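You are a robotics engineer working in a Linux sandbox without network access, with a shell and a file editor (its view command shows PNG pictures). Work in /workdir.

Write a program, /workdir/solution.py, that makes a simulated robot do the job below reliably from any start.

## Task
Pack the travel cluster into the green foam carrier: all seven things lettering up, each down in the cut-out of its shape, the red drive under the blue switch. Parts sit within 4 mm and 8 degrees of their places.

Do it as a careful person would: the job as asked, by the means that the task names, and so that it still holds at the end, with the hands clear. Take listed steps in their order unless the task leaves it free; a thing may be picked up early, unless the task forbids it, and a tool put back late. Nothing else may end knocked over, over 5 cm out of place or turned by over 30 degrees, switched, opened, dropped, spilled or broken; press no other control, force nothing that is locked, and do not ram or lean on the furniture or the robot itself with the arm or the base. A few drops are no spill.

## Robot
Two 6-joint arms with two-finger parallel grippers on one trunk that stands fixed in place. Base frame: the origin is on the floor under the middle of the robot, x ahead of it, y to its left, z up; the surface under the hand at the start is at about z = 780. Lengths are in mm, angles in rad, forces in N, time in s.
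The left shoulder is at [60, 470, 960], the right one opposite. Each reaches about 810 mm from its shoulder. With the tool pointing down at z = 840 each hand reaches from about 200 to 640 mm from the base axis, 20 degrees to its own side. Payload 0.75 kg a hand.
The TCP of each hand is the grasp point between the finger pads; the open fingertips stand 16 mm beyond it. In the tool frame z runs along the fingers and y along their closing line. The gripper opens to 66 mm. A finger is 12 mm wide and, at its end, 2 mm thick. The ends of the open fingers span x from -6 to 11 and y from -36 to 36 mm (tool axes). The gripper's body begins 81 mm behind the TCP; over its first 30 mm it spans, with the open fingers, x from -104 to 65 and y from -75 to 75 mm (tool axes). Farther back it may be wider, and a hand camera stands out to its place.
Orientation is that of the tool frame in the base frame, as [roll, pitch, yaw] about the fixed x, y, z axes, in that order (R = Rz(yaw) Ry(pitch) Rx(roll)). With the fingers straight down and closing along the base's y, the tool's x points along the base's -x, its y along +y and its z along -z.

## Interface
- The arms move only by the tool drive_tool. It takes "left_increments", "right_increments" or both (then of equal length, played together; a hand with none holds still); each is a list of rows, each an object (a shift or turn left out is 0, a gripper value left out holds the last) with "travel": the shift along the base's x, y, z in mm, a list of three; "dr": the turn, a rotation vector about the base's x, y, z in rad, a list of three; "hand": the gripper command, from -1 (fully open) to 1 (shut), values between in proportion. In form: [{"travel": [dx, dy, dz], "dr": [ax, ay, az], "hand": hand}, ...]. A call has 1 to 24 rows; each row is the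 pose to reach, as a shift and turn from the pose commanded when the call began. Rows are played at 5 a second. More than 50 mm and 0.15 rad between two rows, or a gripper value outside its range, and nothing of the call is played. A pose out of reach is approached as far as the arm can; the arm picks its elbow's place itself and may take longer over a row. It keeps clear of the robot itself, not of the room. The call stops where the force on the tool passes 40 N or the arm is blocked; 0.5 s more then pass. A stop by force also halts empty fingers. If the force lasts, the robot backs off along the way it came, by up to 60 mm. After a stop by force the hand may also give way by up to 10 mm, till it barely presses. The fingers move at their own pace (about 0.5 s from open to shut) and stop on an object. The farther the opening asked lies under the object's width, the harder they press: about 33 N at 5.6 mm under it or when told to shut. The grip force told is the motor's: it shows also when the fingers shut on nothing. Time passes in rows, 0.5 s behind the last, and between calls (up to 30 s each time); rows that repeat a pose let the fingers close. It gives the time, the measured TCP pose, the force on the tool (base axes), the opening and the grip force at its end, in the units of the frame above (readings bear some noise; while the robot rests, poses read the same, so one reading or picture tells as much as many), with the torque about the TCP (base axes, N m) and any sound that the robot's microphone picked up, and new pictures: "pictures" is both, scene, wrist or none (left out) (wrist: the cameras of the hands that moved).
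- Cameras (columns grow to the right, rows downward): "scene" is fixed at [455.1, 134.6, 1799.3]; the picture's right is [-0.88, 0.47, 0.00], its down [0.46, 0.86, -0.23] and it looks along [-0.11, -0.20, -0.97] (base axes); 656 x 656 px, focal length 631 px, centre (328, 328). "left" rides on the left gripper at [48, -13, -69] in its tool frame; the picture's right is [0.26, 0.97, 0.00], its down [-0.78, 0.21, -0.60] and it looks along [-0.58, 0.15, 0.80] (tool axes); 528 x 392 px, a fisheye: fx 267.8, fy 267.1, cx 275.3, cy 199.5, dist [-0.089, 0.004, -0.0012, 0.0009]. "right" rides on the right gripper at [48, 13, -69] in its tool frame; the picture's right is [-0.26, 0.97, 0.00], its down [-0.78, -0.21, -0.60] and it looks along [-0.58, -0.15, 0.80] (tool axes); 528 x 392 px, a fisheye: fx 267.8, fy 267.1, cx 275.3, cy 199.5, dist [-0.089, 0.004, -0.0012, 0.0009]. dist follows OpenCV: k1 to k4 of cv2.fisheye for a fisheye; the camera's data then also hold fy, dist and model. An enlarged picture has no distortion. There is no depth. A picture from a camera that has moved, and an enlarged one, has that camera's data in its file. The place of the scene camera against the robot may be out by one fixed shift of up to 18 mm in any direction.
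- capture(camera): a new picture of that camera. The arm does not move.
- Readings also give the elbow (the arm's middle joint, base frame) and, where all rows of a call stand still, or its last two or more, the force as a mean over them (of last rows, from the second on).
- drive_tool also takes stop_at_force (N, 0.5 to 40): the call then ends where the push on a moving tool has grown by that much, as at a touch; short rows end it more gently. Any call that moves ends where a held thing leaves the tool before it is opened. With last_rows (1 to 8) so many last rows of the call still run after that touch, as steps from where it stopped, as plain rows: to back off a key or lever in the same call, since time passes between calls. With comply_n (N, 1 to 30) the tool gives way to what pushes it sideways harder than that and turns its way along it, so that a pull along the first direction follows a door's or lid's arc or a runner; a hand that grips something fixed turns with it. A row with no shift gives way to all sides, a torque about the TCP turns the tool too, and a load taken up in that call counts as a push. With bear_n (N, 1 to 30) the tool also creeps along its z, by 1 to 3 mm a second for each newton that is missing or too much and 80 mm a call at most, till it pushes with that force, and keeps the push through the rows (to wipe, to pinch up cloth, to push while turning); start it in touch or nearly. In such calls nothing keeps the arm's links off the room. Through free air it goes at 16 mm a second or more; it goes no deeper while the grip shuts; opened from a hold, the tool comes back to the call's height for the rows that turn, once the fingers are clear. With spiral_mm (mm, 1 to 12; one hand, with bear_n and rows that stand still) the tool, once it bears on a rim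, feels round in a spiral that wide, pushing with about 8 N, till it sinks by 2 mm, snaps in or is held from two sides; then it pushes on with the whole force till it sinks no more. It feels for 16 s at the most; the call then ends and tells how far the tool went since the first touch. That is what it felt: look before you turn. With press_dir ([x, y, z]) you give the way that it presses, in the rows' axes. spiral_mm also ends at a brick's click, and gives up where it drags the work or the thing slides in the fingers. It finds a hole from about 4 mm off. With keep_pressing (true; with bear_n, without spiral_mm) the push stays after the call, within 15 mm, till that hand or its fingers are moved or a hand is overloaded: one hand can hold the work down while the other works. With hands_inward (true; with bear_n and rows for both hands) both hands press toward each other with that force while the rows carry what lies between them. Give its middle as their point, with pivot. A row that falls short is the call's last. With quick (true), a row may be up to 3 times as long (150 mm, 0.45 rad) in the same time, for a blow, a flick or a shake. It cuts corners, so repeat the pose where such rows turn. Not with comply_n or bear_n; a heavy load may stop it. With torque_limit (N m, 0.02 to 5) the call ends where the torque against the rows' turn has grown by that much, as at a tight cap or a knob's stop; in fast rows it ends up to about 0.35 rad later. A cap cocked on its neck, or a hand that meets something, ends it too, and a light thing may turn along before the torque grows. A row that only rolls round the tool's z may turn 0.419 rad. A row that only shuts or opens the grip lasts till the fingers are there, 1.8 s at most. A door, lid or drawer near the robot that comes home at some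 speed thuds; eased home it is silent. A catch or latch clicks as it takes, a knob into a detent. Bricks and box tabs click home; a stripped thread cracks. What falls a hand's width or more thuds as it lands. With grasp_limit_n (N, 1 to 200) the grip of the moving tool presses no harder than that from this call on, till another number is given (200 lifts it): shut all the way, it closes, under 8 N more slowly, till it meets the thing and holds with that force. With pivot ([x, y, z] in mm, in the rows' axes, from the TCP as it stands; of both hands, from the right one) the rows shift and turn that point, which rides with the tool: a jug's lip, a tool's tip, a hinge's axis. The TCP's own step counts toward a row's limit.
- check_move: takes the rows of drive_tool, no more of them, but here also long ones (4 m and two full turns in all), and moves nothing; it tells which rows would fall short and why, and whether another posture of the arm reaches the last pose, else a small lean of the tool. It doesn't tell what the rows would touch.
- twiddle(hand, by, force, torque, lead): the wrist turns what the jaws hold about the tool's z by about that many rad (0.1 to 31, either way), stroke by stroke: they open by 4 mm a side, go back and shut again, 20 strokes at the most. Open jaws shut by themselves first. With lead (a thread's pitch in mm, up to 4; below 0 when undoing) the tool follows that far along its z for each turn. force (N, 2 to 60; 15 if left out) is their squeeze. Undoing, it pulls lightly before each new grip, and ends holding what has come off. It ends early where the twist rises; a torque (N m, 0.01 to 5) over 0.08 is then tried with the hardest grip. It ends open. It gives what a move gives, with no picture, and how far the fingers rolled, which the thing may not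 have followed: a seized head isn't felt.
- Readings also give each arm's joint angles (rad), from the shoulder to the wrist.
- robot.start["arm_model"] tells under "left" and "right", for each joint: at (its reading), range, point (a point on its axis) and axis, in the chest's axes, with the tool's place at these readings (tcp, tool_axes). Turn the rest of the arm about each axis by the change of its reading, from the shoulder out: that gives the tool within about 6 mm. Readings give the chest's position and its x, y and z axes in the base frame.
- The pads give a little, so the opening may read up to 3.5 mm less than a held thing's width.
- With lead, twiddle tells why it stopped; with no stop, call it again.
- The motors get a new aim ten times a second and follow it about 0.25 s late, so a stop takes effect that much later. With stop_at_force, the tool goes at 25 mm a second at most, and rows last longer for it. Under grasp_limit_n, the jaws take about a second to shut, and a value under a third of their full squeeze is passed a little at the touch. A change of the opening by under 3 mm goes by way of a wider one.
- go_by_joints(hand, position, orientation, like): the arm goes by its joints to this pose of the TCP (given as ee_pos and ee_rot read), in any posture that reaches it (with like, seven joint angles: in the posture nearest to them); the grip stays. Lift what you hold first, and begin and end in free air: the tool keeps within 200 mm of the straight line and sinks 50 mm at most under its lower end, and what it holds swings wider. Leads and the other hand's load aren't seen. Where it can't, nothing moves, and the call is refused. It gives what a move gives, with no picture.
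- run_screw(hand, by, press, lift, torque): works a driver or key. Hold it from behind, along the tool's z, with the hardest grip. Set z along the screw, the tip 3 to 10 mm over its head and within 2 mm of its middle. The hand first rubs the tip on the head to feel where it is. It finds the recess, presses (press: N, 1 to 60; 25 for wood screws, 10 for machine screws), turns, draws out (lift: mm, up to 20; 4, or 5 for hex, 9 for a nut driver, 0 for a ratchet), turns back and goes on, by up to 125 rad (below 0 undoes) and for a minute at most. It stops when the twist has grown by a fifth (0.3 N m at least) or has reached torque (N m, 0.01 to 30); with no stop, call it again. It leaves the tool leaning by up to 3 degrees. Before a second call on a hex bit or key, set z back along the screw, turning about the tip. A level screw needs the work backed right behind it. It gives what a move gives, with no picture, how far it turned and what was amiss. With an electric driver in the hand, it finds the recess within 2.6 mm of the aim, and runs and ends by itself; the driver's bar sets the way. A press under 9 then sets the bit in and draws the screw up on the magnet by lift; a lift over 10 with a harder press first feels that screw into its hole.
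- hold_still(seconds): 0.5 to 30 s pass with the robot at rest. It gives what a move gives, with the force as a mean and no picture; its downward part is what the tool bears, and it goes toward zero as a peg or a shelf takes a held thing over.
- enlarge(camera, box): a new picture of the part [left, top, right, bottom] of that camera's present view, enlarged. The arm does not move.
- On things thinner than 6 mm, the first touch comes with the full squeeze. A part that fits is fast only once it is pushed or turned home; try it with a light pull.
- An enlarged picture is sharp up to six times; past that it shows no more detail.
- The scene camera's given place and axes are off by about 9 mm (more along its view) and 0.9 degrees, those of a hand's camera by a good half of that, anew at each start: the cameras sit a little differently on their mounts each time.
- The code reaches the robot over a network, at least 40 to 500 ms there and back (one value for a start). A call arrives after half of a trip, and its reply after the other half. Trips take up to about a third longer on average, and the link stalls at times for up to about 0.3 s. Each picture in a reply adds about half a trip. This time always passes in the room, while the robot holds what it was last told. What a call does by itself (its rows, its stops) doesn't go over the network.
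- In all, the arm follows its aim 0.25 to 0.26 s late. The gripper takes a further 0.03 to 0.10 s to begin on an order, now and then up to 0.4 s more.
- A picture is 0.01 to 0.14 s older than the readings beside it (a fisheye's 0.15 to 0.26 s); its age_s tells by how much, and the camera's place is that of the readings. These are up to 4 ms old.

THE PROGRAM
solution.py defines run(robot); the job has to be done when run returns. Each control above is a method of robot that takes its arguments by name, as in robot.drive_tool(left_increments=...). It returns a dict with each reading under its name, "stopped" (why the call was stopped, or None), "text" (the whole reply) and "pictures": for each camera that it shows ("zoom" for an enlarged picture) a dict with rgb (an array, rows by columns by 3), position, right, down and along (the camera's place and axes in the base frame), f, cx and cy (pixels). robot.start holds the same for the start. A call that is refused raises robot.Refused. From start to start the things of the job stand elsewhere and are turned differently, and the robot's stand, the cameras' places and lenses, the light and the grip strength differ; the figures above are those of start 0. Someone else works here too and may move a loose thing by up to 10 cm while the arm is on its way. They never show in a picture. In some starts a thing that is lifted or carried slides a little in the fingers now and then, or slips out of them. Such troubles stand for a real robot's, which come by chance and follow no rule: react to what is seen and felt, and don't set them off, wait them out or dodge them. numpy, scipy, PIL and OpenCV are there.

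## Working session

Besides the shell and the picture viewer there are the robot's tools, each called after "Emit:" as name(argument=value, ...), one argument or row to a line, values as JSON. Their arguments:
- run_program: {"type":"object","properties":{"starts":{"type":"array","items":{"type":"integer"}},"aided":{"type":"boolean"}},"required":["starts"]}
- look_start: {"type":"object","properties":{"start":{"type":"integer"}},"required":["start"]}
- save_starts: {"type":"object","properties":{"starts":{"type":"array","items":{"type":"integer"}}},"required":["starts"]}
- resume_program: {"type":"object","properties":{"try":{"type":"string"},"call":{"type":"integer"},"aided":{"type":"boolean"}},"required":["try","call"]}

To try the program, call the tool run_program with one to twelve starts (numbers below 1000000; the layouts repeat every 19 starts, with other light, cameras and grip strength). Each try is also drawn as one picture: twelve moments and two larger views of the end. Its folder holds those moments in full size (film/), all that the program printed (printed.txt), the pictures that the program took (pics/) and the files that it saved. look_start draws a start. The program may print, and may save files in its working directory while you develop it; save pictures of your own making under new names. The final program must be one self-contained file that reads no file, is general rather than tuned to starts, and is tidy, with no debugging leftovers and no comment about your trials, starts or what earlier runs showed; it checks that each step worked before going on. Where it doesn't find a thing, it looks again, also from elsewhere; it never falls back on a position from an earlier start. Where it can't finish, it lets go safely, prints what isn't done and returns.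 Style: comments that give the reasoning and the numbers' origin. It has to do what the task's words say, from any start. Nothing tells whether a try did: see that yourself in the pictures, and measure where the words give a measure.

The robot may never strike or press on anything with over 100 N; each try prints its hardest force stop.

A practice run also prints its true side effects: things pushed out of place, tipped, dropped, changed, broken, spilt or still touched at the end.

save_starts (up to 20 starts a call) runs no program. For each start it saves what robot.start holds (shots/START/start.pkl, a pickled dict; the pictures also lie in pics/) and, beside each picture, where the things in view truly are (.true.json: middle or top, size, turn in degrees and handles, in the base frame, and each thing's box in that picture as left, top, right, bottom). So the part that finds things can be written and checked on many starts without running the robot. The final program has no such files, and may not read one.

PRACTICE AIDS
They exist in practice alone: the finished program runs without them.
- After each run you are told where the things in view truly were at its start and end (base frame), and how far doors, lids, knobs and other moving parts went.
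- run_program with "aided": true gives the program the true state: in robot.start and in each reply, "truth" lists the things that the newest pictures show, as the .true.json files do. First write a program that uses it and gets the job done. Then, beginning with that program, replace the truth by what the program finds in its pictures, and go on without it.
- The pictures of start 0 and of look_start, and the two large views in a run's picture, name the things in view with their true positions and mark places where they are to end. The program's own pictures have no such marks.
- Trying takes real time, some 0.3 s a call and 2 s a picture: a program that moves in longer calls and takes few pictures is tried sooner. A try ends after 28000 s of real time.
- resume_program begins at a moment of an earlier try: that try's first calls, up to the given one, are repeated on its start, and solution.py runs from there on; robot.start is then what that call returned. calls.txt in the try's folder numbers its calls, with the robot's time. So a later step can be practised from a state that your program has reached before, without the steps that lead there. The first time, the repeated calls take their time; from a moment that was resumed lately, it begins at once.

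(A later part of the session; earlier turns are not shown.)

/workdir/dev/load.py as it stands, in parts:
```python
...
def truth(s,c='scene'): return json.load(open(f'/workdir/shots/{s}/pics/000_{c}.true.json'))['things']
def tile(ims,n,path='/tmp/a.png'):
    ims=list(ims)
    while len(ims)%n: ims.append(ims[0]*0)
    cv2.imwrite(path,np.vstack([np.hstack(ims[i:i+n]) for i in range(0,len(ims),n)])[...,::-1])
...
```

```bash
cd /workdir/dev; cat parts/40_arm.py parts/50_hand.py harness.py t_ins.py
```

```text
# ---------------------------------------------------------------- the arms

JOINTS = [0, 1, 3, 4, 5, 6]      # the third of the seven readings is no joint on these arms
FULL_OPENING = 66.0
# A joint that breaks loose from its friction slips on by about twice this (rad), so smaller
# corrections are not worth making.
SLIP = np.array([1.0, 2.0, 2.0, 3.0, 3.0, 3.0]) * 1e-3


def heading_of(m):
    """The way along the ground that the hand's camera faces."""
    return np.arctan2(-m[..., 0, 1], m[..., 1, 1])


class Chain:
    """The arm's kinematics, from the model that the robot gives."""

    def __init__(self, model, chest):
        self.at = np.array(model["at"])[JOINTS]
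        self.limits = np.array(model["range"])[JOINTS]
        self.points = apply(chest, np.array(model["point"])[JOINTS])
        self.axes = unit(np.array(model["axis"])[JOINTS] @ chest[:3, :3].T)
        axes = Rotation.from_matrix(np.transpose(model["tool_axes"])).as_matrix()
        self.tool = chest @ pose(axes, model["tcp"])
        self.shoulder = self.points[1]
        self.hand_length = norm(self.tool[:3, 3] - self.points[4])
        self.span = norm(self.points[2] - self.shoulder) + norm(self.points[4] - self.points[2])

    def forward(self, angles):
        """The tool's pose and its Jacobian."""
        m, axes, points = np.eye(4), [], []
        for axis, point, by in zip(self.axes, self.points, angles - self.at):
            axes.append(m[:3, :3] @ axis)
            points.append(apply(m, point))
            rot = turn(axis * by)
            m = m @ pose(rot, point - rot @ point)
        m = m @ self.tool
        return m, np.vstack([np.cross(axes, m[:3, 3] - points).T, np.transpose(axes)])

    def solve(self, target, angles):
        """Joint angles near the given ones that reach the pose, or None."""
        if norm(self.wrist(target)) > self.span - 2:
            return None
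        for _ in range(30):
            now, jacobian = self.forward(angles)
            miss = difference(target, now)
            if norm(miss * [1, 1, 1, 300, 300, 300]) < 0.01:
                inside = (angles > self.limits[:, 0] + 0.02) & (angles < self.limits[:, 1] - 0.02)
                return angles if inside.all() else None
            step = np.linalg.lstsq(jacobian, miss, rcond=None)[0]
            angles = angles + step * min(1, 0.3 / np.abs(step).max())
        return None

    def wrist(self, m):
        """The wrist's middle for tool pose(s) m, from the shoulder."""
        return m[..., :3, 3] - self.hand_length * m[..., :3, 2] - self.shoulder

    def bearing(self, m):
        wrist = self.wrist(m)
        return np.arctan2(wrist[..., 1], wrist[..., 0])

    def roll(self, m):
        """How far the hand is turned from having its camera face away from the shoulder."""
        return wrap(heading_of(m) - self.bearing(m))

    def path(self, angles, target, step):
        """Joint angles along the straight way to a pose, easing in and out, or None."""
        begin = self.forward(angles)[0]
        # The hand's roll has an end stop, so its turn about the vertical may go the long way round.
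        spin = wrap(self.bearing(target) - self.bearing(begin)) + self.roll(target) - self.roll(begin)
        leans = [pose(turn([0, 0, -heading_of(m)]) @ m[:3, :3], m[:3, 3]) for m in (begin, target)]
        rest = difference(leans[1], leans[0])
        count = max(norm(rest[:3]) / step, (abs(spin) + norm(rest[3:])) / min(0.11, step / 100))
        even = np.linspace(0, 1, int(count * 1.25) + 2)[1:]
        out = []
        for share in even - 0.04 * np.sin(2 * np.pi * even):
            m = between(leans[0], leans[1], share)
            angles = self.solve(pose(turn([0, 0, heading_of(begin) + spin * share]) @ m[:3, :3], m[:3, 3]), angles)
            if angles is None:
                return None
            out.append(angles)
        return out

    def play(self, angles):
        """How far each joint's aim has to lead it before it moves (rad, measured with slow ramps).

        The shoulder's friction grows with the weight on it, so with the arm's stretch."""
        stretch = norm(self.wrist(self.forward(angles)[0])[:2])
        return np.array([2.7, 2.0 + 0.027 * stretch, 5.0, 3.0, 3.0, 2.7]) * 1e-3


class Arm:
    """One arm. Its methods take and give true poses of the tool in the room."""

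    def __init__(self, robot, side):
        self.robot, self.side = robot, side
        start = robot.start
        chest = pose(np.transpose(start["chest axes"]), start["chest position"])
        self.chain = Chain(start["arm_model"][side], chest)
        self.lag = np.zeros(6)            # how far each joint's aim is ahead of the joint
        self.height_error = 0.0           # true height less read height
        self.turn_error = np.zeros(3)     # the same for the turn, in axes that swing with the arm
        self.wood, self.mount_share = None, 0.0
        self.read(start)
        self.mount = inverse(self.reading) @ camera_pose(start["pictures"][side])
        self.given_mount = self.mount
        self.first_view = self.view(start, empty=True)

    def read(self, reply):
        self.angles = np.array(reply[self.side + "_joint angles"])[JOINTS]
        self.reading = self.chain.forward(self.angles)[0]
        self.opening = reply[self.side + "_grip_width"]

    def swing(self, m):
        return turn([0, 0, self.chain.bearing(m)])

    @property
    def pose(self):
        error = turn(self.swing(self.reading) @ self.turn_error)
        return raised(pose(error @ self.reading[:3, :3], self.reading[:3, 3]), self.height_error)

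    def as_read(self, m):
        return raised(pose(turn(self.swing(m) @ self.turn_error).T @ m[:3, :3], m[:3, 3]), -self.height_error)

    def correct(self, seen, height, yaw=None):
        """Learn the tool's true lean and height from a level thing just seen; gives its true pose."""
        in_tool = inverse(self.pose) @ seen
        true = level(0, 0, height, yaw_of(seen) if yaw is None else yaw) @ inverse(in_tool)
        self.height_error = true[2, 3] - self.reading[2, 3]
        self.turn_error = self.swing(self.reading).T @ difference(true, self.reading)[3:]
        return self.pose @ in_tool

    def drive(self, aims, opening=None, **options):
        """Send the joints' aims one after the other, as rows of drive_tool."""
        aim = self.angles + self.lag
        poses = [self.chain.forward(aim)[0]]
        for aim in aims:
            last, new = poses[-1], self.chain.forward(aim)[0]
            step = difference(new, last)
            count = int(max(norm(step[:3]) / 49, norm(step[3:]) / 0.147)) + 1    # a row's limits
            poses += [between(last, new, (i + 1) / count) for i in range(count)]
        hand = {} if opening is None else {"hand": float(np.clip(1 - 2 * opening / FULL_OPENING, -1, 1))}
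        for first in range(0, len(poses) - 1, 24):
            steps = [difference(m, poses[first]) for m in poses[first + 1:first + 25]]
            rows = [{"travel": step[:3].tolist(), "dr": step[3:].tolist(), **hand} for step in steps]
            reply = self.robot.drive_tool(**{self.side + "_increments": rows}, **options)
            self.read(reply)
            if reply["stopped"]:
                self.lag = np.zeros(6)    # after a stop the robot aims at about where it stands
                raise Stopped(f"the {self.side} arm was stopped: {reply['stopped']}")
        self.lag = aim - self.angles
        return reply

    def go(self, *targets, step=35.0, opening=None, touching=False):
        """Move straight through poses. Each joint's aim leads it by its play, in the way it moves."""
        path = [self.angles]
        for target in targets:
            part = self.chain.path(path[-1], self.as_read(target), step)
            if part is None:
                raise Trouble(f"the {self.side} arm does not reach along this way")
            path += part
        lead, run, aims = np.clip(self.lag / self.chain.play(self.angles), -1, 1), np.zeros(6), []
        for before, angles in zip(path, path[1:]):
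            lead = np.clip(lead + (angles - before) / SLIP, -1, 1)
            run = np.where(run * (angles - before) > 0, run, 0) + angles - before
            aims.append(angles + lead * self.chain.play(angles))
        self.drive(aims, opening)
        if not touching:
            # In free air no joint trails its aim by more than its play, and one that has just slid
            # some way trails by just that. This keeps errors of the reckoning from adding up.
            play = self.chain.play(self.angles)
            self.lag = np.where(np.abs(run) > 0.025, lead * play, np.clip(self.lag, -play, play))

    def miss(self, target):
        """What is left to go to a pose: the shift of the fingertips, and the turn."""
        tips = pose(np.eye(3), [0, 0, FINGERTIP])
        return difference(target @ tips, self.pose @ tips)

    def settle(self, target, tolerance, tries=4):
        """Step toward a pose till it is met within the tolerance (3 in mm, 3 in rad)."""
        for _ in range(tries):
            if (np.abs(self.miss(target)) < tolerance).all():
                break
            self.go(target, step=8.0)

    def grip(self, opening, **options):
        self.drive([self.angles + self.lag] * 2, opening, **options)

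    def look(self, empty=False):
        """A picture of the hand camera. It is up to 0.26 s old, so the arm stands still first."""
        return self.view(self.drive([self.angles + self.lag], pictures="wrist"), empty)

    def view(self, reply, empty):
        """The reply's picture less the fingers. Empty fingers also show where the camera sits."""
        view = View(reply["pictures"][self.side], self.pose @ self.mount, self.wood)
        self.wood = view.wood
        if empty and self.mount_share < 0.9:
            tool, share, _ = fit_fingers(view, view.pose @ inverse(self.given_mount), self.opening)
            if share > max(0.6, self.mount_share):
                self.mount, self.mount_share = inverse(tool) @ view.pose, share
                view.pose = self.pose @ self.mount
        return view.without([apply(self.pose, finger(part, side, self.opening))
                             for part in FINGER_PARTS for side in (-1, 1)])


# ---------------------------------------------------------------- taking and placing

PAD = np.array([4.2, 0, FINGERTIP])    # the middle between the fingertips, in the tool frame
CLOSE = spread(1.5, 3.5, 1.0, 0.6)     # as near to a pose as the joints' slip lets a hand settle


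def hand_pose(point, heading, lean):
    """The tool with its fingertips at a point, leaning about the line that they close along."""
    rot = turn([0, 0, heading]) @ turn([0, -lean, 0]) @ np.diag([-1.0, 1, -1])
    return pose(rot, point - rot @ PAD)


def grip_on(kind, heading, lean):
    """The tool in a thing's frame. Only its top 11 mm are held: the cut-outs leave no finger room."""
    return hand_pose(UP * (kind.height - min(11, 0.55 * kind.height)), heading, lean)


def backed(m, by):
    return shifted(m, -by * m[:3, 2])


def upright(kind, seen, near):
    """A seen pose set level about its top's middle, and of its like turns the one nearest to `near`."""
    yaw = yaw_of(near) + (0 if kind.round else wrap(yaw_of(seen) - yaw_of(near), kind.period))
    return level(*(apply(seen, UP * kind.height) - UP * kind.height), yaw)


def hooked(kind, corner, inset, depth, share):
    """A thing over its cut-out with one lower corner `depth` down in it and `inset` off both walls.

    At share 1 the far ends of both edges from that corner are 7 mm higher, so the corner enters
    although the rest still overhangs."""
    half = kind.size[:2] / 2
    rise = np.minimum(7 / kind.size[:2], 12 * DEG) * share
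    if kind.round:
        corner, rise = corner * np.sqrt(0.5), np.full(2, 12 * DEG * share)
    low = np.r_[corner * half, 0]
    rot = turn([-corner[1] * rise[1], corner[0] * rise[0], 0])
    return pose(rot, np.r_[corner * (half + CLEARANCE - inset), -depth] - rot @ low)


# ---- dev harness
import os, pickle, time
np.set_printoptions(precision=1, suppress=True, linewidth=220)
U6 = np.array([1, 1, 1, 57.3, 57.3, 57.3])
os.makedirs('dbg', exist_ok=True)
_n = [0]; _last = [None, None]
def _canvas(view):
    if _last[0] is not view.rgb:
        _n[0] += 1; _last[:] = [view.rgb, view.rgb.copy()]
        pickle.dump({k: v for k, v in view.__dict__.items() if k in ('pose', 'rgb', 'bend', 'focal', 'centre', 'wood')}, open(f'dbg/{_n[0]:03d}.pkl', 'wb'))
    return _last[1]
def _dots(view, pts, c):
    im = _canvas(view)
    for x, y in np.round(view.project(pts)).astype(int):
        if 0 <= x < im.shape[1] and 0 <= y < im.shape[0]: im[y, x] = c if view.clear[y, x] else (90, 90, 90)
    cv2.imwrite(f'dbg/{_n[0]:03d}.png', im[..., ::-1])
_ft, _fc, _go = fit_thing, fit_carrier, Arm.go
def fit_thing(view, kind, at, *a, **k):
    r = _ft(view, kind, at, *a, **k)
    h = apply(r[0], kind.hull); h[:, 2] = np.maximum(h[:, 2], k.get('sunk_to', -1e9))
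    _dots(view, along_edges(view.silhouette(h), 1.5)[0], (0, 255, 255))
    pickle.dump((kind.name, at, a, k, view.clear > 0), open(f'dbg/{_n[0]:03d}_t.pkl', 'wb'))
    print(f'      #{_n[0]} {kind.name} at', r[0][:3, 3], f'yaw {yaw_of(r[0])/DEG:.1f} tilt {tilt_of(r[0])/DEG:.1f} moved', difference(inverse(at) @ r[0], np.eye(4)) * U6, f'{r[1]:.2f} {r[2]}')
    return r
def fit_carrier(view, at, *a, **k):
    r = _fc(view, at, *a, **k); _dots(view, apply(r[0], FOAM_EDGES[0]), (255, 0, 255))
    pickle.dump((at, a, k, view.clear > 0), open(f'dbg/{_n[0]:03d}_c.pkl', 'wb'))
    print(f'      #{_n[0]} carrier at', r[0][:3, 3], f'yaw {yaw_of(r[0])/DEG:.1f} tilt {tilt_of(r[0])/DEG:.1f} moved', difference(inverse(at) @ r[0], np.eye(4)) * U6, f'{r[1]:.2f} {r[2]}')
    return r
def _go2(self, *t, **k):
    _go(self, *t, **k)
    print(f'    go {self.side}', t[-1][:3, 3], 'miss', self.miss(t[-1]) * U6, f'open {self.opening}', 'T' if k.get('touching') else '')
Arm.go = _go2
def sight(arm, kind, at, reach):
    view = arm.look(empty=True)
    hits = search_thing(view, kind, at[:3, 3], reach, at[2, 3])
    seen, share, n = fit_thing(view, kind, hits[0][1], spread(15, 8, 2.5, 15))
    return upright(kind, seen, at)
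def see_carrier(arm, view, carrier, doubt, widths):
    seen, share, n = fit_carrier(view, carrier, doubt, widths)
    return arm.correct(seen, FOAM_TOP), seen
def run(robot):
    T = {t['name'] + str(i): t for i, t in enumerate(robot.start['truth'])}
    arms = {h: Arm(robot, h) for h in ('left', 'right')}
    c = [t for k, t in T.items() if 'carrier' in k][0]; carrier = level(*c['centre'][:2], FOAM_TOP, c['yaw'] * DEG)
    for h, sg in (('left', 1), ('right', -1)): arms[h].go(hand_pose(np.array([220, 520 * sg, 1100]), 0, 0))
    done = []
    for key, idx, side, pocket, lean in JOBS[round(c['centre'][0])]:
        arm = arms[side]; pocket = POCKETS[pocket]; kind = pocket.kind; lean *= DEG
        t = [t for k, t in T.items() if key in k][idx]; at = level(*t['centre'][:2], TABLE, t['yaw'] * DEG)
        print('==', key, side, lean / DEG)
        def cost(m): return norm(arm.chain.wrist(m)) / 10 + abs(arm.chain.roll(m)) + 100 * (abs(arm.chain.roll(m)) > 2.8)
        grip = min((grip_on(kind, a, lean) for a in np.arange(0, 6.28, kind.period)), key=lambda g: cost(at @ g))
        op = min(66, kind.width + 22)
        hover = backed(at @ grip, 70)
        arm.go(raised(hover, 40), hover, opening=op)
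        at = sight(arm, kind, at, 100)
        arm.go(backed(at @ grip, 25), step=15)
        at = sight(arm, kind, at, 30)
        arm.settle(backed(at @ grip, 25), spread(2.5, 6, 2, 2), 2)
        arm.go(at @ grip, step=8)
        held = inverse(arm.pose) @ at
        arm.grip(0); print('opening', arm.opening)
        arm.go(raised(arm.pose, 25), step=12)
        held = inverse(arm.pose) @ fit_thing(arm.look(), kind, arm.pose @ held, spread(4, 4, 5, 4))[0]
        print('held', difference(grip @ held, np.eye(4)) * U6)
        arm.go(raised(backed(arm.pose, 30), 40))
        rim = min((pocket.rim @ level(0, 0, 0, a) for a in np.arange(0, 6.28, kind.period)), key=lambda r: cost(carrier @ r @ inverse(held)))
        corner = min(np.array([(1, 1), (1, -1), (-1, 1), (-1, -1)]), key=lambda s: cost(carrier @ rim @ hooked(kind, s, 4, 5, 1) @ inverse(held)))
        def tool(inset, depth, share): return carrier @ rim @ hooked(kind, corner, inset, depth, share) @ inverse(held)
        def look(doubt, widths, sunk=-1e9):
            nonlocal carrier, held
            view = arm.look()
            held = inverse(arm.pose) @ fit_thing(view, kind, arm.pose @ held, spread(3, 3, 4, 3), sunk_to=sunk)[0]
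            view = view.without([apply(arm.pose @ held, kind.hull)] + [apply(carrier @ p.floor, p.kind.hull) for p in done])
            carrier = see_carrier(arm, view, carrier, doubt, widths)[0]
            rel = inverse(carrier @ rim) @ arm.pose @ held
            print('   rel', difference(rel, np.eye(4)) * U6, 'held', difference(grip @ held, np.eye(4)) * U6, 'err', arm.turn_error / DEG, round(arm.height_error, 1))
        up = -pocket.rim[2, 3]
        arm.go(raised(tool(4, -40 - up, 1), 30), tool(4, -40 - up, 1))
        look(spread(10, 8, 3, 6), (24, 16, 12, 8, 5, 3, 2))
        arm.go(tool(4, -8, 1), step=12)
        look(spread(2, 2, 1, 1), (8, 5, 3, 2))
        arm.settle(tool(4, -8, 1), CLOSE * [1, 1, 2, 1, 1, 1], 3)
        arm.go(tool(4, 5, 1), step=6, touching=True)
        look(spread(2, 2, 1, 1), (8, 5, 3, 2), FOAM_TOP - up)
        arm.go(tool(-2.5, 5, 1), step=3, touching=True)
        look(spread(2, 2, 1, 1), (8, 5, 3, 2), FOAM_TOP - up)
        arm.go(tool(-1.5, 8, 0), step=4, touching=True)
        look(spread(2, 2, 1, 1), (8, 5, 3, 2), FOAM_TOP - up)
        arm.grip(min(66, kind.width + 9))
        arm.go(backed(arm.pose, 35), step=12)
        view = arm.look(); done.append(pocket)
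        seen = fit_thing(view, kind, carrier @ pocket.floor @ inverse(pocket.rim) @ rim, spread(2, 6, 4, 2), sunk_to=FOAM_TOP - up)[0]
        seen = inverse(arm.pose) @ seen
        carrier = see_carrier(arm, view.without([apply(carrier @ p.floor, p.kind.hull) for p in done]), carrier, spread(2, 2, 1, 1), (8, 5, 3, 2))[0]
        print('   final', difference(inverse(carrier @ rim) @ arm.pose @ seen, np.eye(4)) * U6)
        arm.go(backed(arm.pose, 70))
        arm.go(hand_pose(np.array([220, 520 * (1 if side == 'left' else -1), 1100]), 0, 0))
JOBS = {415: [('drive', 0, 'right', 0, 0), ('battery', 0, 'right', 4, 0), ('aerial', 0, 'right', 6, 0), ('charger', 0, 'right', 5, 25), ('node', 0, 'left', 2, 0)],
        440: [('drive', 0, 'left', 0, 20), ('switch', 0, 'left', 1, 0), ('node', 0, 'left', 2, 25), ('battery', 0, 'left', 4, 30)]}
```

```bash
cd /workdir; ls runs | tail -5; ls runs/013_start3 runs/013_start6; cat runs/013_start3/printed.txt | head -80
```

```text
012_start1
012_start20
012_start7
013_start3
013_start6
runs/013_start3:
calls.txt
dbg
film
film.png
pics
printed.txt
solution.py

runs/013_start6:
calls.txt
dbg
film
film.png
pics
printed.txt
solution.py
    go left [ 224.2  520.  1116. ] miss [-0.4 -0.4 -5.2  1.2 -0.1 -0.2] open 66.0 
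    go right [ 224.2 -520.  1116. ] miss [ 0.7 -0.1 -2.1 -0.6 -0.1 -0.1] open 66.0 
== drive right 0.0
    go right [ 290.7 -166.9  873.2] miss [ 0.6  3.2  3.2  0.3 -0.4  0.1] open 66.0 
      #1 red drive at [ 287.6 -169.4  773.1] yaw 79.1 tilt 2.0 moved [-0.1  1.4 -6.9  1.6 -1.1  1.1] 1.00 167
    go right [ 288.8 -165.6  821.3] miss [-0.   1.1 -0.  -0.2 -0.  -0.7] open 66.0 
      #2 red drive at [ 290.7 -172.1  773.5] yaw 78.7 tilt 1.9 moved [-1.6  1.   0.3  1.3 -1.3  0.8] 1.00 167
    go right [ 291.8 -168.4  821.7] miss [ 1.   0.1  0.4 -0.  -0.2  0. ] open 66.0 
    go right [ 291.8 -168.4  796.7] miss [ -0.4  -4.2 -12.9  -0.6   0.5   2.4] open 64.6 
opening 43.2
    go right [ 292.1 -165.1  826.5] miss [ 1.   3.8 13.6  0.7 -0.6 -1.8] open 43.2 
      #3 red drive at [ 292.7 -177.7  786.1] yaw 79.1 tilt 2.1 moved [-0.1 -2.3  9.3  1.5 -1.4 -3.3] 1.00 152
held [-4.3 -3.  -3.6  1.9 -0.6 -0.9]
    go right [ 291.3 -168.6  882.8] miss [-0.5 -0.7  0.6 -0.   0.   0. ] open 43.2 
    go right [432.9 -56.4 887.2] miss [-1.7  0.7  5.2 -0.1 -0.7 -0.1] open 42.8 
      #4 red drive at [443.3 -63.4 852.7] yaw 92.5 tilt 13.3 moved [-0.2 -0.3 -1.4 -1.9 -2.9  1.5] 0.95 125
      #4 carrier at [416.  -45.1 810.2] yaw -90.8 tilt 2.9 moved [ 0.1  1.  -3.8 -2.2  1.8 -0.8] 0.95 199
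   rel [  3.5  -1.9  58.1 -12.4  -6.6   2.9] held [-4.4 -3.3 -5.  -0.  -3.6  0.5] err [-2.9 -0.1 -0. ] 4.8
    go right [437.3 -57.4 842.5] miss [0.2 3.8 1.9 0.5 0.1 0.4] open 42.8 
      #5 red drive at [444.7 -68.9 813. ] yaw 89.2 tilt 10.4 moved [ 0.1 -0.1 -0.1  0.2  0.   0. ] 0.97 129
      #5 carrier at [418.6 -48.  813.8] yaw -91.1 tilt 0.0 moved [ 0.7 -0.1 -0.2 -0.   0.  -0.2] 0.95 225
   rel [-0.4 -2.5 13.3 -9.1 -5.1 -0.1] held [-4.3 -3.4 -5.1  0.2 -3.6  0.5] err [-2.9 -0.1 -0. ] 5.0
    go right [436.9 -58.3 842.6] miss [-0.9 -0.6  0.1 -0.2 -0.1  0.4] open 42.8 
    go right [436.9 -58.3 829.6] miss [-1.9 -1.3 -1.4 -0.2  0.1 -0.1] open 42.8 T
      #6 red drive at [446.9 -64.8 803.1] yaw 89.6 tilt 11.4 moved [ 0.1 -0.1 -0.3 -0.4 -0.3  0. ] 0.98 131
      #6 carrier at [419.1 -47.7 814.4] yaw -91.2 tilt 0.1 moved [-0.3  0.5  0.4  0.1  0.  -0.1] 0.94 214
   rel [ 3.5 -4.1  2.7 -9.6 -6.   0.2] held [-4.2 -3.5 -5.3 -0.2 -3.9  0.6] err [-2.9  0.  -0. ] 4.6
    go right [430.8 -64.4 829.9] miss [-2.4 -2.9 -1.1 -0.5  0.3 -0.2] open 42.8 T
      #7 red drive at [441.  -68.9 804.1] yaw 89.4 tilt 11.0 moved [ 0.   0.1  0.   0.3  0.3 -0. ] 0.98 131
      #7 carrier at [418.4 -47.6 814.1] yaw -91.2 tilt 0.1 moved [-0.1 -0.8  0.1 -0.  -0.  -0. ] 0.95 239
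   rel [-0.8  0.9  4.  -9.3 -5.9  0.1] held [-4.2 -3.4 -5.3  0.  -3.6  0.5] err [-2.9 -0.  -0. ] 4.5
    go right [436.1 -60.5 819.9] miss [-1.1 -3.1 -3.  -0.6  0.4 -0.2] open 42.8 T
      #8 red drive at [440.3 -67.5 795. ] yaw 89.0 tilt 0.6 moved [ 0.   0.1  0.   0.3  0.  -0. ] 0.98 131
      #8 carrier at [416.6 -46.6 814. ] yaw -90.6 tilt 0.5 moved [-1.  -1.8  0.  -0.3  0.4  0.6] 0.86 215
   rel [-0.8 -0.  -4.8 -0.4 -0.2 -0.4] held [-4.2 -3.3 -5.3  0.3 -3.6  0.5] err [-3.3  0.1 -0. ] 4.7
    go right [437.4 -55.4 858.1] miss [ 0.3  1.  13.9  0.7 -0.9  0.6] open 44.5 
      #9 red drive at [441.1 -65.8 798.3] yaw 89.1 tilt 0.2 moved [ 1.  -0.6 14.3 -0.1 -0.2 -0.2] 0.55 82
      #9 carrier at [415.2 -48.6 814.7] yaw -91.0 tilt 0.4 moved [ 2.  -1.5  0.7 -0.4  0.1 -0.4] 0.23 63
   final [ 3.2 -2.3 -2.2 -0.5 -0.1  0.1]
    go right [437.4 -50.8 915.1] miss [-2.7 -3.5 -3.8 -0.3  0.3  0.2] open 44.5 
Traceback (most recent call last):
  File "solution.py", line 838, in run
    arm.go(hand_pose(np.array([220, 520 * (1 if side == 'left' else -1), 1100]), 0, 0))
    ~~~~~~^^^^^^^^^^^^^^^^^^^^^^^^^^^^^^^^^^^^^^^^^^^^^^^^^^^^^^^^^^^^^^^^^^^^^^^^^^^^^
  File "solution.py", line 770, in _go2
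    _go(self, *t, **k)
    ~~~^^^^^^^^^^^^^^^
  File "solution.py", line 660, in go
    self.drive(aims, opening)
    ~~~~~~~~~~^^^^^^^^^^^^^^^
  File "solution.py", line 643, in drive
    raise Stopped(f"the {self.side} arm was stopped: {reply['stopped']}")
<run_path>.Stopped: the right arm was stopped: stopped in row 3 (right hand): the force on the tool passed its limit at 40 N (the readings are from after the stop); the commanded pose is now the measured one
```

```bash
cd /workdir; cat runs/013_start6/printed.txt | head -150
```

```text
    go left [ 224.2  520.  1116. ] miss [ 1.2 -0.9 -2.3  0.2  0.3  0.1] open 66.1 
    go right [ 224.2 -520.  1116. ] miss [ 0.2 -0.6 -6.6 -1.3  0.1 -0. ] open 66.1 
== drive left 20.0
    go left [320.   87.5 869.5] miss [ 3.2 -3.7  8.  -1.1 -1.2 -0.1] open 66.1 
      #1 red drive at [308.4  70.2 765.3] yaw 52.3 tilt 2.4 moved [ -9.3  -2.3 -14.7  -1.3  -2.1  -1.8] 0.96 162
    go left [313.9  77.9 812.5] miss [ 0.7 -0.3  0.3 -0.1 -0.3  0.2] open 66.1 
      #2 red drive at [304.9  69.5 769.8] yaw 52.4 tilt 4.6 moved [ 6.3  1.4  4.5 -1.4 -4.4  4.3] 1.00 168
    go left [310.   76.8 816.9] miss [ 0.5  1.5 -0.7  0.1  0.2 -0.1] open 66.1 
    go left [304.8  70.1 793.4] miss [ 0.3  0.1 -0.8  0.   0.  -0.1] open 66.1 
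opening 43.0
    go left [304.8  69.6 817.9] miss [ 1.3 -1.1  3.6 -0.4 -0.4 -0. ] open 43.0 
      #3 red drive at [302.3  68.6 793.3] yaw -127.9 tilt 4.7 moved [ 1.   0.2  2.6  1.5  4.6 -0.3] 1.00 117
held [ 0.9  0.3  2.7  1.4  4.5 -0.5]
    go left [309.9  78.7 883.4] miss [-1.   2.3 -0.4  0.1  0.1  0.3] open 43.0 
    go left [416.8 210.8 880.9] miss [ 0.6 -0.3 -3.3 -2.3 -0.6 -0.5] open 43.0 
      #4 red drive at [422.3 207.6 863.7] yaw 1.9 tilt 8.1 moved [-0.3  0.  -0.7  0.5  0.1  0.3] 0.99 116
      #4 carrier at [446.1 226.2 819.4] yaw 172.4 tilt 6.8 moved [-6.   7.9  5.4 -5.8  3.4 -8.4] 0.99 188
   rel [  1.1   7.3  61.3 -11.8  -2.1   9.5] held [ 0.5  0.3  2.   1.9  4.6 -0.2] err [-6.7 -1.  -0.2] -2.4
    go left [415.7 200.4 835.6] miss [ 1.7  0.9 -0.4  0.1 -0.5  0.1] open 43.0 
      #5 red drive at [419.6 195.  815.4] yaw -7.3 tilt 10.5 moved [ 0.1  0.  -0.1  0.   0.   0.1] 0.99 117
      #5 carrier at [440.9 216.8 813.2] yaw 171.9 tilt 0.2 moved [ 0.5  2.9 -0.8 -0.1 -0.2 -0.5] 0.90 214
   rel [ 1.9 -0.6 16.2 -9.2 -5.3  0.4] held [ 0.6  0.3  1.9  1.9  4.6 -0.1] err [-6.6 -1.3 -0.2] -1.6
    go left [414.6 197.8 835.7] miss [ 0.5 -0.2  0.6 -0.3 -0.4  0.3] open 43.0 
    go left [414.6 197.8 822.7] miss [ 0.3  2.  -1.2 -0.3 -0.2  0.4] open 43.0 T
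      #6 red drive at [419.3 191.3 803.2] yaw -8.3 tilt 10.6 moved [-0.4 -0.1  0.  -0.1 -0.3 -0.3] 0.91 105
      #6 carrier at [441.2 216.1 813.5] yaw 171.8 tilt 0.2 moved [-0.3  0.6 -0.5  0.1 -0.1 -0.1] 0.98 237
   rel [ 1.9 -3.7  3.6 -8.8 -5.8 -0.6] held [ 0.3  0.2  2.   1.8  4.3 -0.4] err [-6.5 -1.3 -0.2] -1.2
    go left [409.7 204.6 822.7] miss [-0.6  5.9 -2.8 -0.   0.2  0.5] open 43.0 T
      #7 red drive at [415.2 194.5 805.1] yaw -8.4 tilt 10.6 moved [ 0.4 -0.1 -0.  -0.1  0.3 -0.1] 0.96 111
      #7 carrier at [440.1 217.4 813.6] yaw 171.6 tilt 0.1 moved [ 1.3 -1.1 -0.4  0.1 -0.  -0.2] 0.96 242
   rel [-1.2 -2.3  5.4 -9.1 -5.5 -0.4] held [ 0.7  0.1  1.9  1.7  4.6 -0.4] err [-6.4 -1.3 -0.2] -0.9
    go left [410.7 200.7 813.5] miss [ -5.    4.3 -10.7   1.    0.9  -0.1] open 43.0 T
      #8 red drive at [419.9 194.7 803.1] yaw -8.5 tilt 1.7 moved [-0.2 -0.  -0.  -0.6  1.9 -0.1] 0.97 111
      #8 carrier at [444.1 218.6 815.2] yaw 171.4 tilt 0.9 moved [-3.8 -1.7  1.2  0.8 -0.5 -0.1] 0.97 249
   rel [-0.2 -3.1  1.4 -0.8  0.2  0.1] held [ 0.4  0.1  1.9  1.1  6.5 -0.5] err [-5.5 -1.3 -0.2] -2.7
    go left [400.2 197.7 852.6] miss [-0.1  3.6 -1.1 -0.2 -0.1  0.5] open 52.9 
      #9 red drive at [421.  194.4 788.6] yaw -8.9 tilt 1.3 moved [ 0.8 -3.5  4.6 -1.2 -0.5 -0.4] 0.78 120
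      #9 carrier at [444.3 217.5 814.8] yaw 171.5 tilt 0.6 moved [-0.3  1.2  0.8 -0.6  0.2  0.1] 0.97 339
   final [  0.3  -2.5 -11.8  -1.8  -0.3  -0.5]
    go left [370.3 201.  916.2] miss [ 1.   1.3  0.5 -0.  -0.2  0.4] open 52.9 
    go left [ 224.2  520.  1116. ] miss [-1.5  1.3 -3.1  0.7 -0.7 -0.3] open 52.9 
== switch left 0.0
    go left [445.8 398.2 878. ] miss [ 3.1 -1.3  4.9 -0.6 -1.4  0.3] open 66.1 
      #10 blue switch at [445.7 393.  777.4] yaw 39.6 tilt 1.0 moved [-1.9 -1.7 -2.6 -1.  -0.3 -2.4] 0.99 178
    go left [448.6 395.9 830.4] miss [ 1.2 -0.2  0.7  0.3 -0.2  0. ] open 66.1 
      #11 blue switch at [444.6 393.4 777.1] yaw 39.3 tilt 1.6 moved [-2.8 -1.2 -0.3 -1.6  0.2 -2.7] 0.99 194
    go left [447.5 396.6 805.1] miss [ 0.5  0.6 -0.5  0.2 -0.6  0.1] open 66.1 
opening 55.4
    go left [447.5 396.6 829.9] miss [ 0.6 -0.2  2.8 -0.3 -0.2  0.1] open 55.4 
      #12 blue switch at [444.1 393.7 800.5] yaw -141.1 tilt 1.7 moved [ 0.8  0.8  1.1  2.  -0.7 -0.3] 0.99 161
held [-0.3  0.9  1.3  2.3 -0.1 -0.2]
    go left [447.5 396.6 897.9] miss [-1.1  0.9 -0.5  0.  -0.6  0.1] open 55.4 
    go left [425.3 196.4 887.7] miss [-1.8 -1.1  1.8  0.4 -0.7 -0.1] open 55.4 
      #13 blue switch at [424.  195.  858.4] yaw 172.0 tilt 8.4 moved [ 0.4 -0.2 -0.5  0.1 -0.2  0.1] 1.00 162
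      #13 carrier at [446.5 230.4 809.4] yaw 172.4 tilt 1.1 moved [ -0.4 -13.6  -4.6   0.7   0.9   0.9] 0.98 227
   rel [-3.1 14.7 48.7  7.   2.5 -0.6] held [ 0.1  0.7  0.8  2.4 -0.3 -0.1] err [-5.8 -0.4 -0.1] 1.3
    go left [427.3 210.4 856.3] miss [ 2.2  0.5 -1.3  0.  -0.3 -0.1] open 55.4 
      #14 blue switch at [422.5 207.4 830.1] yaw 172.7 tilt 7.9 moved [ 0.  -0.1 -0.1 -0.5  0.  -0.1] 1.00 162
      #14 carrier at [443.  230.3 814.4] yaw 172.0 tilt 0.3 moved [ 2.3  1.6  0.4  0.2 -0.1 -0.5] 0.99 265
   rel [-2.8  1.7 15.6  6.5  4.2  0.4] held [ 0.2  0.6  0.7  1.9 -0.3 -0.2] err [-5.6 -0.4 -0.1] 0.7
    go left [424.8 209.6 843.4] miss [ 0.1 -0.5 -0.8 -0.1 -0.6 -0.1] open 55.4 T
      #15 blue switch at [422.2 207.1 816.8] yaw 172.4 tilt 8.2 moved [-0.1  0.   0.   0.1  0.1  0. ] 1.00 162
      #15 carrier at [442.9 230.5 813.3] yaw 171.8 tilt 0.1 moved [ 0.2 -0.  -0.7  0.1 -0.  -0.2] 1.00 268
   rel [-2.8  2.1  3.5  7.2  3.9  0.3] held [ 0.1  0.7  0.7  2.1 -0.2 -0.2] err [-5.5 -0.4 -0.1] 1.4
    go left [419.  217.1 843.4] miss [-1.1  3.9 -2.   0.5  0.1 -0.1] open 55.4 T
      #16 blue switch at [418.  209.9 818.9] yaw 172.2 tilt 9.0 moved [-0.   0.  -0.   0.  -0.1  0. ] 0.99 161
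      #16 carrier at [442.  229.1 814.8] yaw 171.6 tilt 0.2 moved [ 0.7  1.6  0.8  0.1  0.2 -0.2] 0.99 251
   rel [ 1.  -1.6  4.2  7.7  4.3  0.3] held [ 0.1  0.7  0.7  2.1 -0.2 -0.2] err [-5.5 -0.2 -0.1] 0.6
    go left [420.4 210.5 833.3] miss [ -5.4   0.6 -11.    0.8   0.7  -0.3] open 55.4 T
      #17 blue switch at [421.4 210.6 817.2] yaw 172.1 tilt 1.2 moved [ 0.7  0.   0.3  0.1 -1.7  0.2] 0.99 190
      #17 carrier at [444.2 231.  814.3] yaw 171.8 tilt 0.6 moved [-2.  -2.2  0.3 -0.  -0.6  0.2] 0.98 253
   rel [-0.2 -0.5  2.8  0.8 -0.3  0.3] held [ 0.8  0.7  1.   2.2 -1.9  0. ] err [-5.2 -0.8 -0.2] 0.2
    go left [422.  208.8 870.4] miss [ 0.1 -1.1 -0.1 -0.1 -0.3  0.1] open 65.5 
      #18 blue switch at [423.  209.6 810.4] yaw 172.3 tilt 2.0 moved [-1.7  0.2 10.4  2.  -0.   0.5] 0.79 173
      #18 carrier at [445.2 230.4 814.8] yaw 172.1 tilt 0.2 moved [-0.7  0.4  0.8  0.1  0.2  0.3] 0.94 324
   final [-0.8 -0.3 -4.4  1.9 -0.2  0.2]
    go left [421.3 206.3 941.1] miss [-0.5  1.9  0.1  0.1 -0.   0.2] open 65.5 
    go left [ 224.2  520.  1116. ] miss [-1.8  3.8 -7.   1.2 -0.1  0.4] open 65.5 
== node left 25.0
    go left [276.8 431.6 870.7] miss [ 2.8 -1.3 -1.8  0.5 -0.7 -0.4] open 60.5 
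      #19 white node at [290.8 391.7 769.2] yaw 112.4 tilt 5.5 moved [ -8.4  -0.9 -10.8   0.4  -5.5  -1.6] 0.80 141
    go left [286.6 402.3 819. ] miss [ 0.8 -1.4  0.9  0.3 -0.5 -0.1] open 60.5 
      #20 white node at [291.2 389.9 774.4] yaw 111.1 tilt 4.9 moved [18.1  3.4  5.3 -1.1 -4.8 -3. ] 0.66 117
    go left [286.7 400.7 824.2] miss [-1.4 -0.2  0.5 -0.  -0.2 -0.4] open 60.5 
    go left [290.5 390.8 801.6] miss [ 0.2  0.4 -0.4 -0.  -0.7  0.3] open 60.5 
opening 37.1
    go left [290.6 390.4 827.1] miss [ 1.9  0.4  1.3 -0.  -0.5  0.2] open 37.1 
      #21 white node at [290.5 389.6 798.7] yaw 113.3 tilt 2.4 moved [ 1.5 -1.3  0.3 -0.7 -2.2  2.4] 0.52 69
held [ 1.8 -2.   0.2 -1.4 -1.9  2.6]
    go left [285.  402.  893.5] miss [ 0.1  2.1  0.8  0.2 -0.7  0. ] open 37.1 
    go left [571.1 215.1 887. ] miss [-1.5 -3.3 10.  -0.3 -1.  -0. ] open 37.1 
      #22 white node at [577.4 213.  849.5] yaw 82.0 tilt 10.8 moved [-0.   0.2 -0.2 -0.3 -0.2  0.2] 0.55 74
      #22 carrier at [435.4 214.3 797.6] yaw 173.7 tilt 2.1 moved [  7.3  17.4 -16.4  -0.4   2.    1.6] 0.36 48
   rel [ 14.6 -12.1  46.7  -7.6   5.3  -1.1] held [ 1.7 -1.9  0.1 -1.7 -2.1  2.7] err [-6.1  1.4 -0.1] 10.9
    go left [559.4 202.3 855.2] miss [ 1.   0.9  0.5  0.  -0.1  0.3] open 37.1 
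      #23 white node at [563.4 195.7 828.8] yaw 83.2 tilt 11.4 moved [-0.5 -0.  -0.1  0.1 -0.2  0.2] 0.61 83
      #23 carrier at [433.  215.3 814.5] yaw 173.2 tilt 0.7 moved [-0.2 -1.1  0.5 -0.3  0.6 -0.5] 0.55 48
   rel [-3.8 -0.9 13.  -9.8  5.1  0.5] held [ 1.2 -1.9 -0.1 -1.7 -2.4  3. ] err [-6.5  1.9 -0. ] 9.1
    go left [559.2 202.7 842.2] miss [ 2.  -0.7  0.6 -0.1 -0.7 -0.3] open 37.1 T
      #24 white node at [562.5 198.  815.2] yaw 82.7 tilt 12.0 moved [ 0.5 -0.2 -0.1 -0.9  0.5 -0.3] 0.48 62
      #24 carrier at [432.3 215.8 813.6] yaw 172.8 tilt 0.1 moved [ 0.4 -0.6 -0.4  0.  -0.1 -0.3] 0.64 44
   rel [ -1.4  -0.4   1.8 -10.9   5.3   0.4] held [ 1.7 -2.1 -0.1 -2.6 -1.9  2.6] err [-6.4  1.8 -0. ] 9.6
    go left [553.3 209.3 842.5] miss [-3.4 -4.8 -1.4 -0.1  0.4 -0.2] open 37.1 T
      #25 white node at [561.3 209.3 817.4] yaw 82.8 tilt 11.2 moved [-0.   0.2  0.3  0.5 -0.6  0.3] 0.57 75
      #25 carrier at [430.6 216.1 814.3] yaw 172.9 tilt 0.1 moved [ 1.7 -0.1  0.3 -0.   0.1  0.1] 0.51 38
   rel [  9.3   0.5   2.9 -10.3   4.2   0.3] held [ 1.6 -1.8  0.2 -2.1 -2.5  3. ] err [-6.5  1.9 -0. ] 9.2
    go left [557.8 205.7 833.1] miss [ -7.2 -10.8  -4.8   0.    0.7  -1.5] open 37.1 T
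      #26 white node at [565.5 215.8 810.3] yaw 83.6 tilt 1.7 moved [ 1.9 -0.   0.   0.1  1.7 -0.8] 0.66 84
      #26 carrier at [432.5 215.7 814.6] yaw 173.1 tilt 0.4 moved [-2.   0.2  0.6  0.3 -0.2  0.2] 0.51 48
   rel [16.1 -1.  -3.6 -0.8  1.3  0.5] held [ 3.6 -1.7  0.2 -2.1 -0.9  2.1] err [-6.1  1.7 -0. ] 9.2
    go left [563.1 226.2 864.6] miss [-0.3  0.1 -1.1 -0.1 -0.1 -0. ] open 47.0 
      #27 white node at [561.6 204.7 803.3] yaw 82.5 tilt 6.6 moved [ 4.5  1.6  3.3 -1.3 -6.5 -0.7] 0.50 84
      #27 carrier at [432.5 218.7 814.3] yaw 173.3 tilt 0.1 moved [ 0.5 -2.9  0.3  0.   0.1  0.2] 0.37 63
   final [  1.    1.1 -11.3  -1.2  -6.5  -0.9]
    go left [570.9 256.7 927.6] miss [-2.2 -0.7 -3.6 -0.1 -0.1 -0.2] open 47.0 
    go left [ 224.2  520.  1116. ] miss [-1.2  2.3 -6.2 -1.2 -1.5  0.4] open 47.0 
== battery left 29.999999999999996
    go left [430.3  52.4 869.6] miss [ 2.6 -4.4 10.  -2.  -0.4 -0.3] open 46.1 
      #28 orange battery at [468.   57.4 791.2] yaw 17.0 tilt 2.8 moved [ 1.9 -3.9 11.2  2.8 -0.1 -1. ] 1.00 148
    go left [452.2  51.4 841.7] miss [ 0.8 -1.   1.2 -0.3 -0.2  0.2] open 46.1 
      #29 orange battery at [486.4  64.1 788.3] yaw 17.3 tilt 3.8 moved [-6.8 -1.7 -2.9 -3.1  2.2 -0.7] 0.78 145
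    go left [470.8  60.6 838.8] miss [-0.1 -0.2  0.2 -0.  -0.2  0.5] open 46.1 
    go left [482.7  64.3 817.2] miss [ 1.1  1.6  1.1  0.1 -0.  -0.3] open 46.1 
opening 23.6
    go left [483.5  61.3 841.9] miss [-0.2  1.6  1.9  0.1 -0.2  0.2] open 23.6 
      #30 orange battery at [483.1  60.6 814.9] yaw 17.6 tilt 6.5 moved [-6.2 -0.   2.8 -5.   3.6  0.9] 0.57 68
held [-4.6  1.3  3.8 -4.9  3.6  0.6]
    go left [469.5  55.4 906.1] miss [-0.9  1.9 -1.9 -0.3  0.  -0.3] open 23.6 
    go left [417.7 270.5 884.9] miss [ 0.2 -0.1 -9.5  1.1 -0.9  0.1] open 23.6 
      #31 orange battery at [415.1 269.  869.6] yaw -6.9 tilt 15.7 moved [-5.1 -0.7  0.5 -1.7 -1.6 -1.2] 0.71 85
      #31 carrier at [429.3 223.  827.2] yaw 174.7 tilt 3.9 moved [ 3.6 -3.9 13.2 -3.9  0.4  1.4] 0.68 78
   rel [  1.9  -2.7  39.5 -18.8  -4.5  -2. ] held [-9.7  0.6  4.7 -6.6  1.9 -0.5] err [-9.6  0.2 -0.2] -7.7
    go left [418.3 269.5 852.5] miss [-0.2 -1.  -0.1 -0.4 -0.7  0.1] open 23.6 
      #32 orange battery at [413.9 269.1 828.1] yaw -5.2 tilt 12.3 moved [-2.1 -0.1  0.1 -0.  -0.5 -0.3] 0.68 83
      #32 carrier at [428.6 219.1 815.3] yaw 175.3 tilt 0.5 moved [-0.2 -0.4  1.3 -0.4 -0.4  0.6] 0.23 17
   rel [  1.2  -1.2  12.4 -12.   -4.3  -0.9] held [-11.8   0.5   5.   -6.6   1.4  -0.8] err [-9.6 -0.4 -0.2] -9.4
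    go left [420.7 269.4 852.5] miss [ 0.3 -0.5 -0.2 -0.7 -0.3 -0.1] open 23.4 
    go left [420.7 269.4 839.5] miss [ 0.1  1.5 -0.3 -0.6 -0.7  0.2] open 23.4 T
      #33 orange battery at [410.7 267.3 815.7] yaw -4.6 tilt 8.9 moved [-4.1 -0.1  0.8  3.3 -0.3 -0.1] 0.73 89
      #33 carrier at [429.3 218.6 814.6] yaw 175.8 tilt 0.3 moved [-0.4  0.2  0.6 -0.3  0.1  0.5] 0.11 7
   rel [-2.1 -2.8  0.9 -8.4 -3.6 -0.7] held [-15.9   0.6   5.9  -3.3   1.   -1. ] err [-9.9 -0.5 -0.2] -10.3
    go left [419.  276.9 838.8] miss [ 0.4  2.3 -0.2 -0.6 -0.9  0.1] open 23.4 T
      #34 orange battery at [403.  272.9 816.6] yaw -3.9 tilt 7.6 moved [-5.1 -0.   1.3  4.7 -0.1  0. ] 0.98 118
      #34 carrier at [429.6 218.6 814.1] yaw 175.7 tilt 0.1 moved [-0.4 -0.1  0.1 -0.1 -0.1 -0.1] 0.20 17
   rel [-10.6   2.2   2.4  -6.9  -3.3   0.1] held [-21.    0.7   7.3   1.4   0.9  -1. ] err [-9.9 -0.6 -0.3] -10.4
    go left [427.2 271.7 827.9] miss [-0.3  1.8 -1.  -0.8 -0.5  0.4] open 23.2 T
      #35 orange battery at [410.6 270.6 809.1] yaw -4.4 tilt 4.0 moved [-0.8 -0.5  1.5 -1.3  3.3 -0. ] 0.99 114
      #35 carrier at [430.1 220.7 814.1] yaw 175.3 tilt 0.1 moved [-0.3 -2.2  0.1 -0.1 -0.1 -0.4] 0.08 6
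   rel [-3.4 -1.8 -5.1 -0.7  3.9  0.2] held [-21.7   0.1   8.8   0.1   4.2  -0.9] err [-9.9 -0.7 -0.3] -10.6
    go left [410.1 271.2 859. ] miss [-0.8  2.7 -0.7 -0.6 -0.6  0.2] open 33.1 
```

View /workdir/start0/pics/000_scene.png

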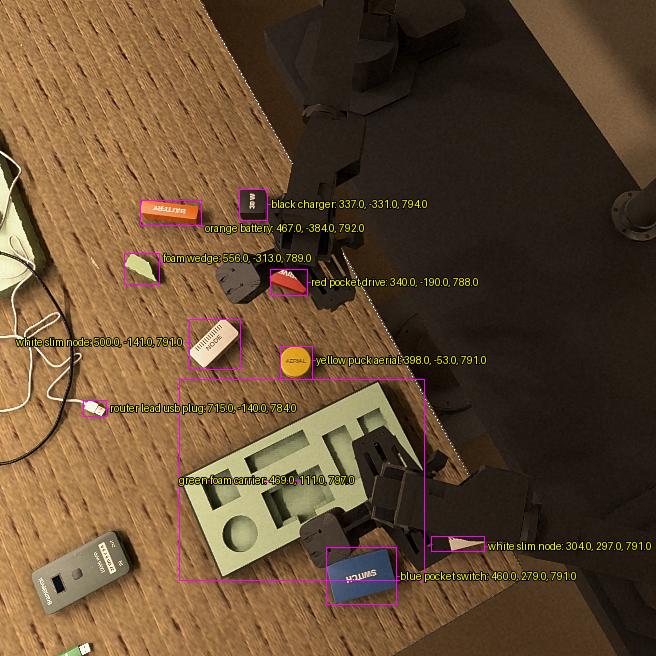

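View /workdir/runs/013_start6/film.png

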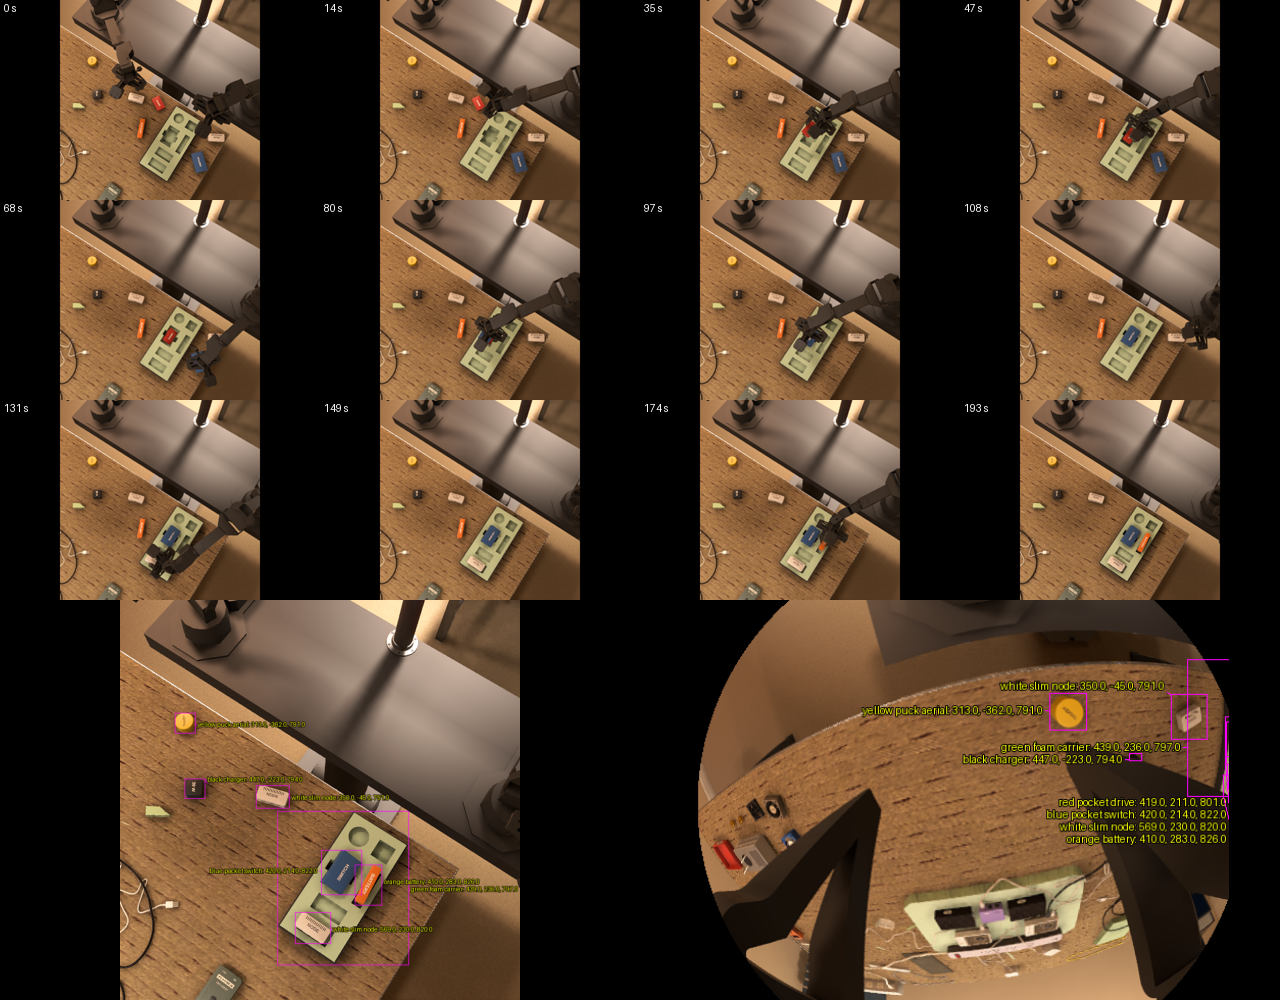

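```bash
cd /workdir; cat dev/load.py; cat > dev/til.py <<'E'
import sys, cv2, numpy as np
# usage: til.py cols scale files...
cols=int(sys.argv[1]); sc=float(sys.argv[2]); ims=[]
for f in sys.argv[3:]:
    im=cv2.imread(f); im=cv2.resize(im,None,fx=sc,fy=sc,interpolation=cv2.INTER_CUBIC if sc>1 else cv2.INTER_AREA)
    cv2.putText(im,f.split('/')[-1][:-4],(4,14),0,0.5,(255,255,255),1); ims.append(im)
h=max(i.shape[0] for i in ims); w=max(i.shape[1] for i in ims)
ims=[np.pad(i,((0,h-i.shape[0]),(0,w-i.shape[1]),(0,0))) for i in ims]
while len(ims)%cols: ims.append(ims[0]*0)
cv2.imwrite('/tmp/a.png',np.vstack([np.hstack(ims[i:i+cols]) for i in range(0,len(ims),cols)]))
E
python3 dev/til.py 3 1.2 runs/013_start3/dbg/00[4-9].png
```

```text
import glob,pickle,json,time,sys
exec(''.join(open(f).read() for f in sorted(glob.glob('/workdir/dev/parts/[123]*.py'))))
np.set_printoptions(precision=2,suppress=True,linewidth=200)
U6=np.array([1,1,1,57.3,57.3,57.3])
PAL=np.array([(120,80,40),(120,200,120),(255,255,255),(0,0,0),(0,0,255),(255,0,0),(255,140,0),(255,255,0)],np.uint8)
def start(s): return pickle.load(open(f'/workdir/shots/{s}/start.pkl','rb'))
def truth(s,c='scene'): return json.load(open(f'/workdir/shots/{s}/pics/000_{c}.true.json'))['things']
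def tile(ims,n,path='/tmp/a.png'):
    ims=list(ims)
    while len(ims)%n: ims.append(ims[0]*0)
    cv2.imwrite(path,np.vstack([np.hstack(ims[i:i+n]) for i in range(0,len(ims),n)])[...,::-1])
def dots(im,uv,c=(255,0,255),k=1):
    for p in uv:
        x,y=int(round((p[0]+.5)*k-.5)),int(round((p[1]+.5)*k-.5))
        if 0<=x<im.shape[1] and 0<=y<im.shape[0]: im[y,x]=c
def ee(r,h): return pose(Rotation.from_euler('xyz',r[h+'_ee_rot']).as_matrix(),r[h+'_ee_pos'])
KINDS={'drive':DRIVE,'switch':SWITCH,'node':NODE,'battery':BATTERY,'charger':CHARGER,'aerial':AERIAL}
```

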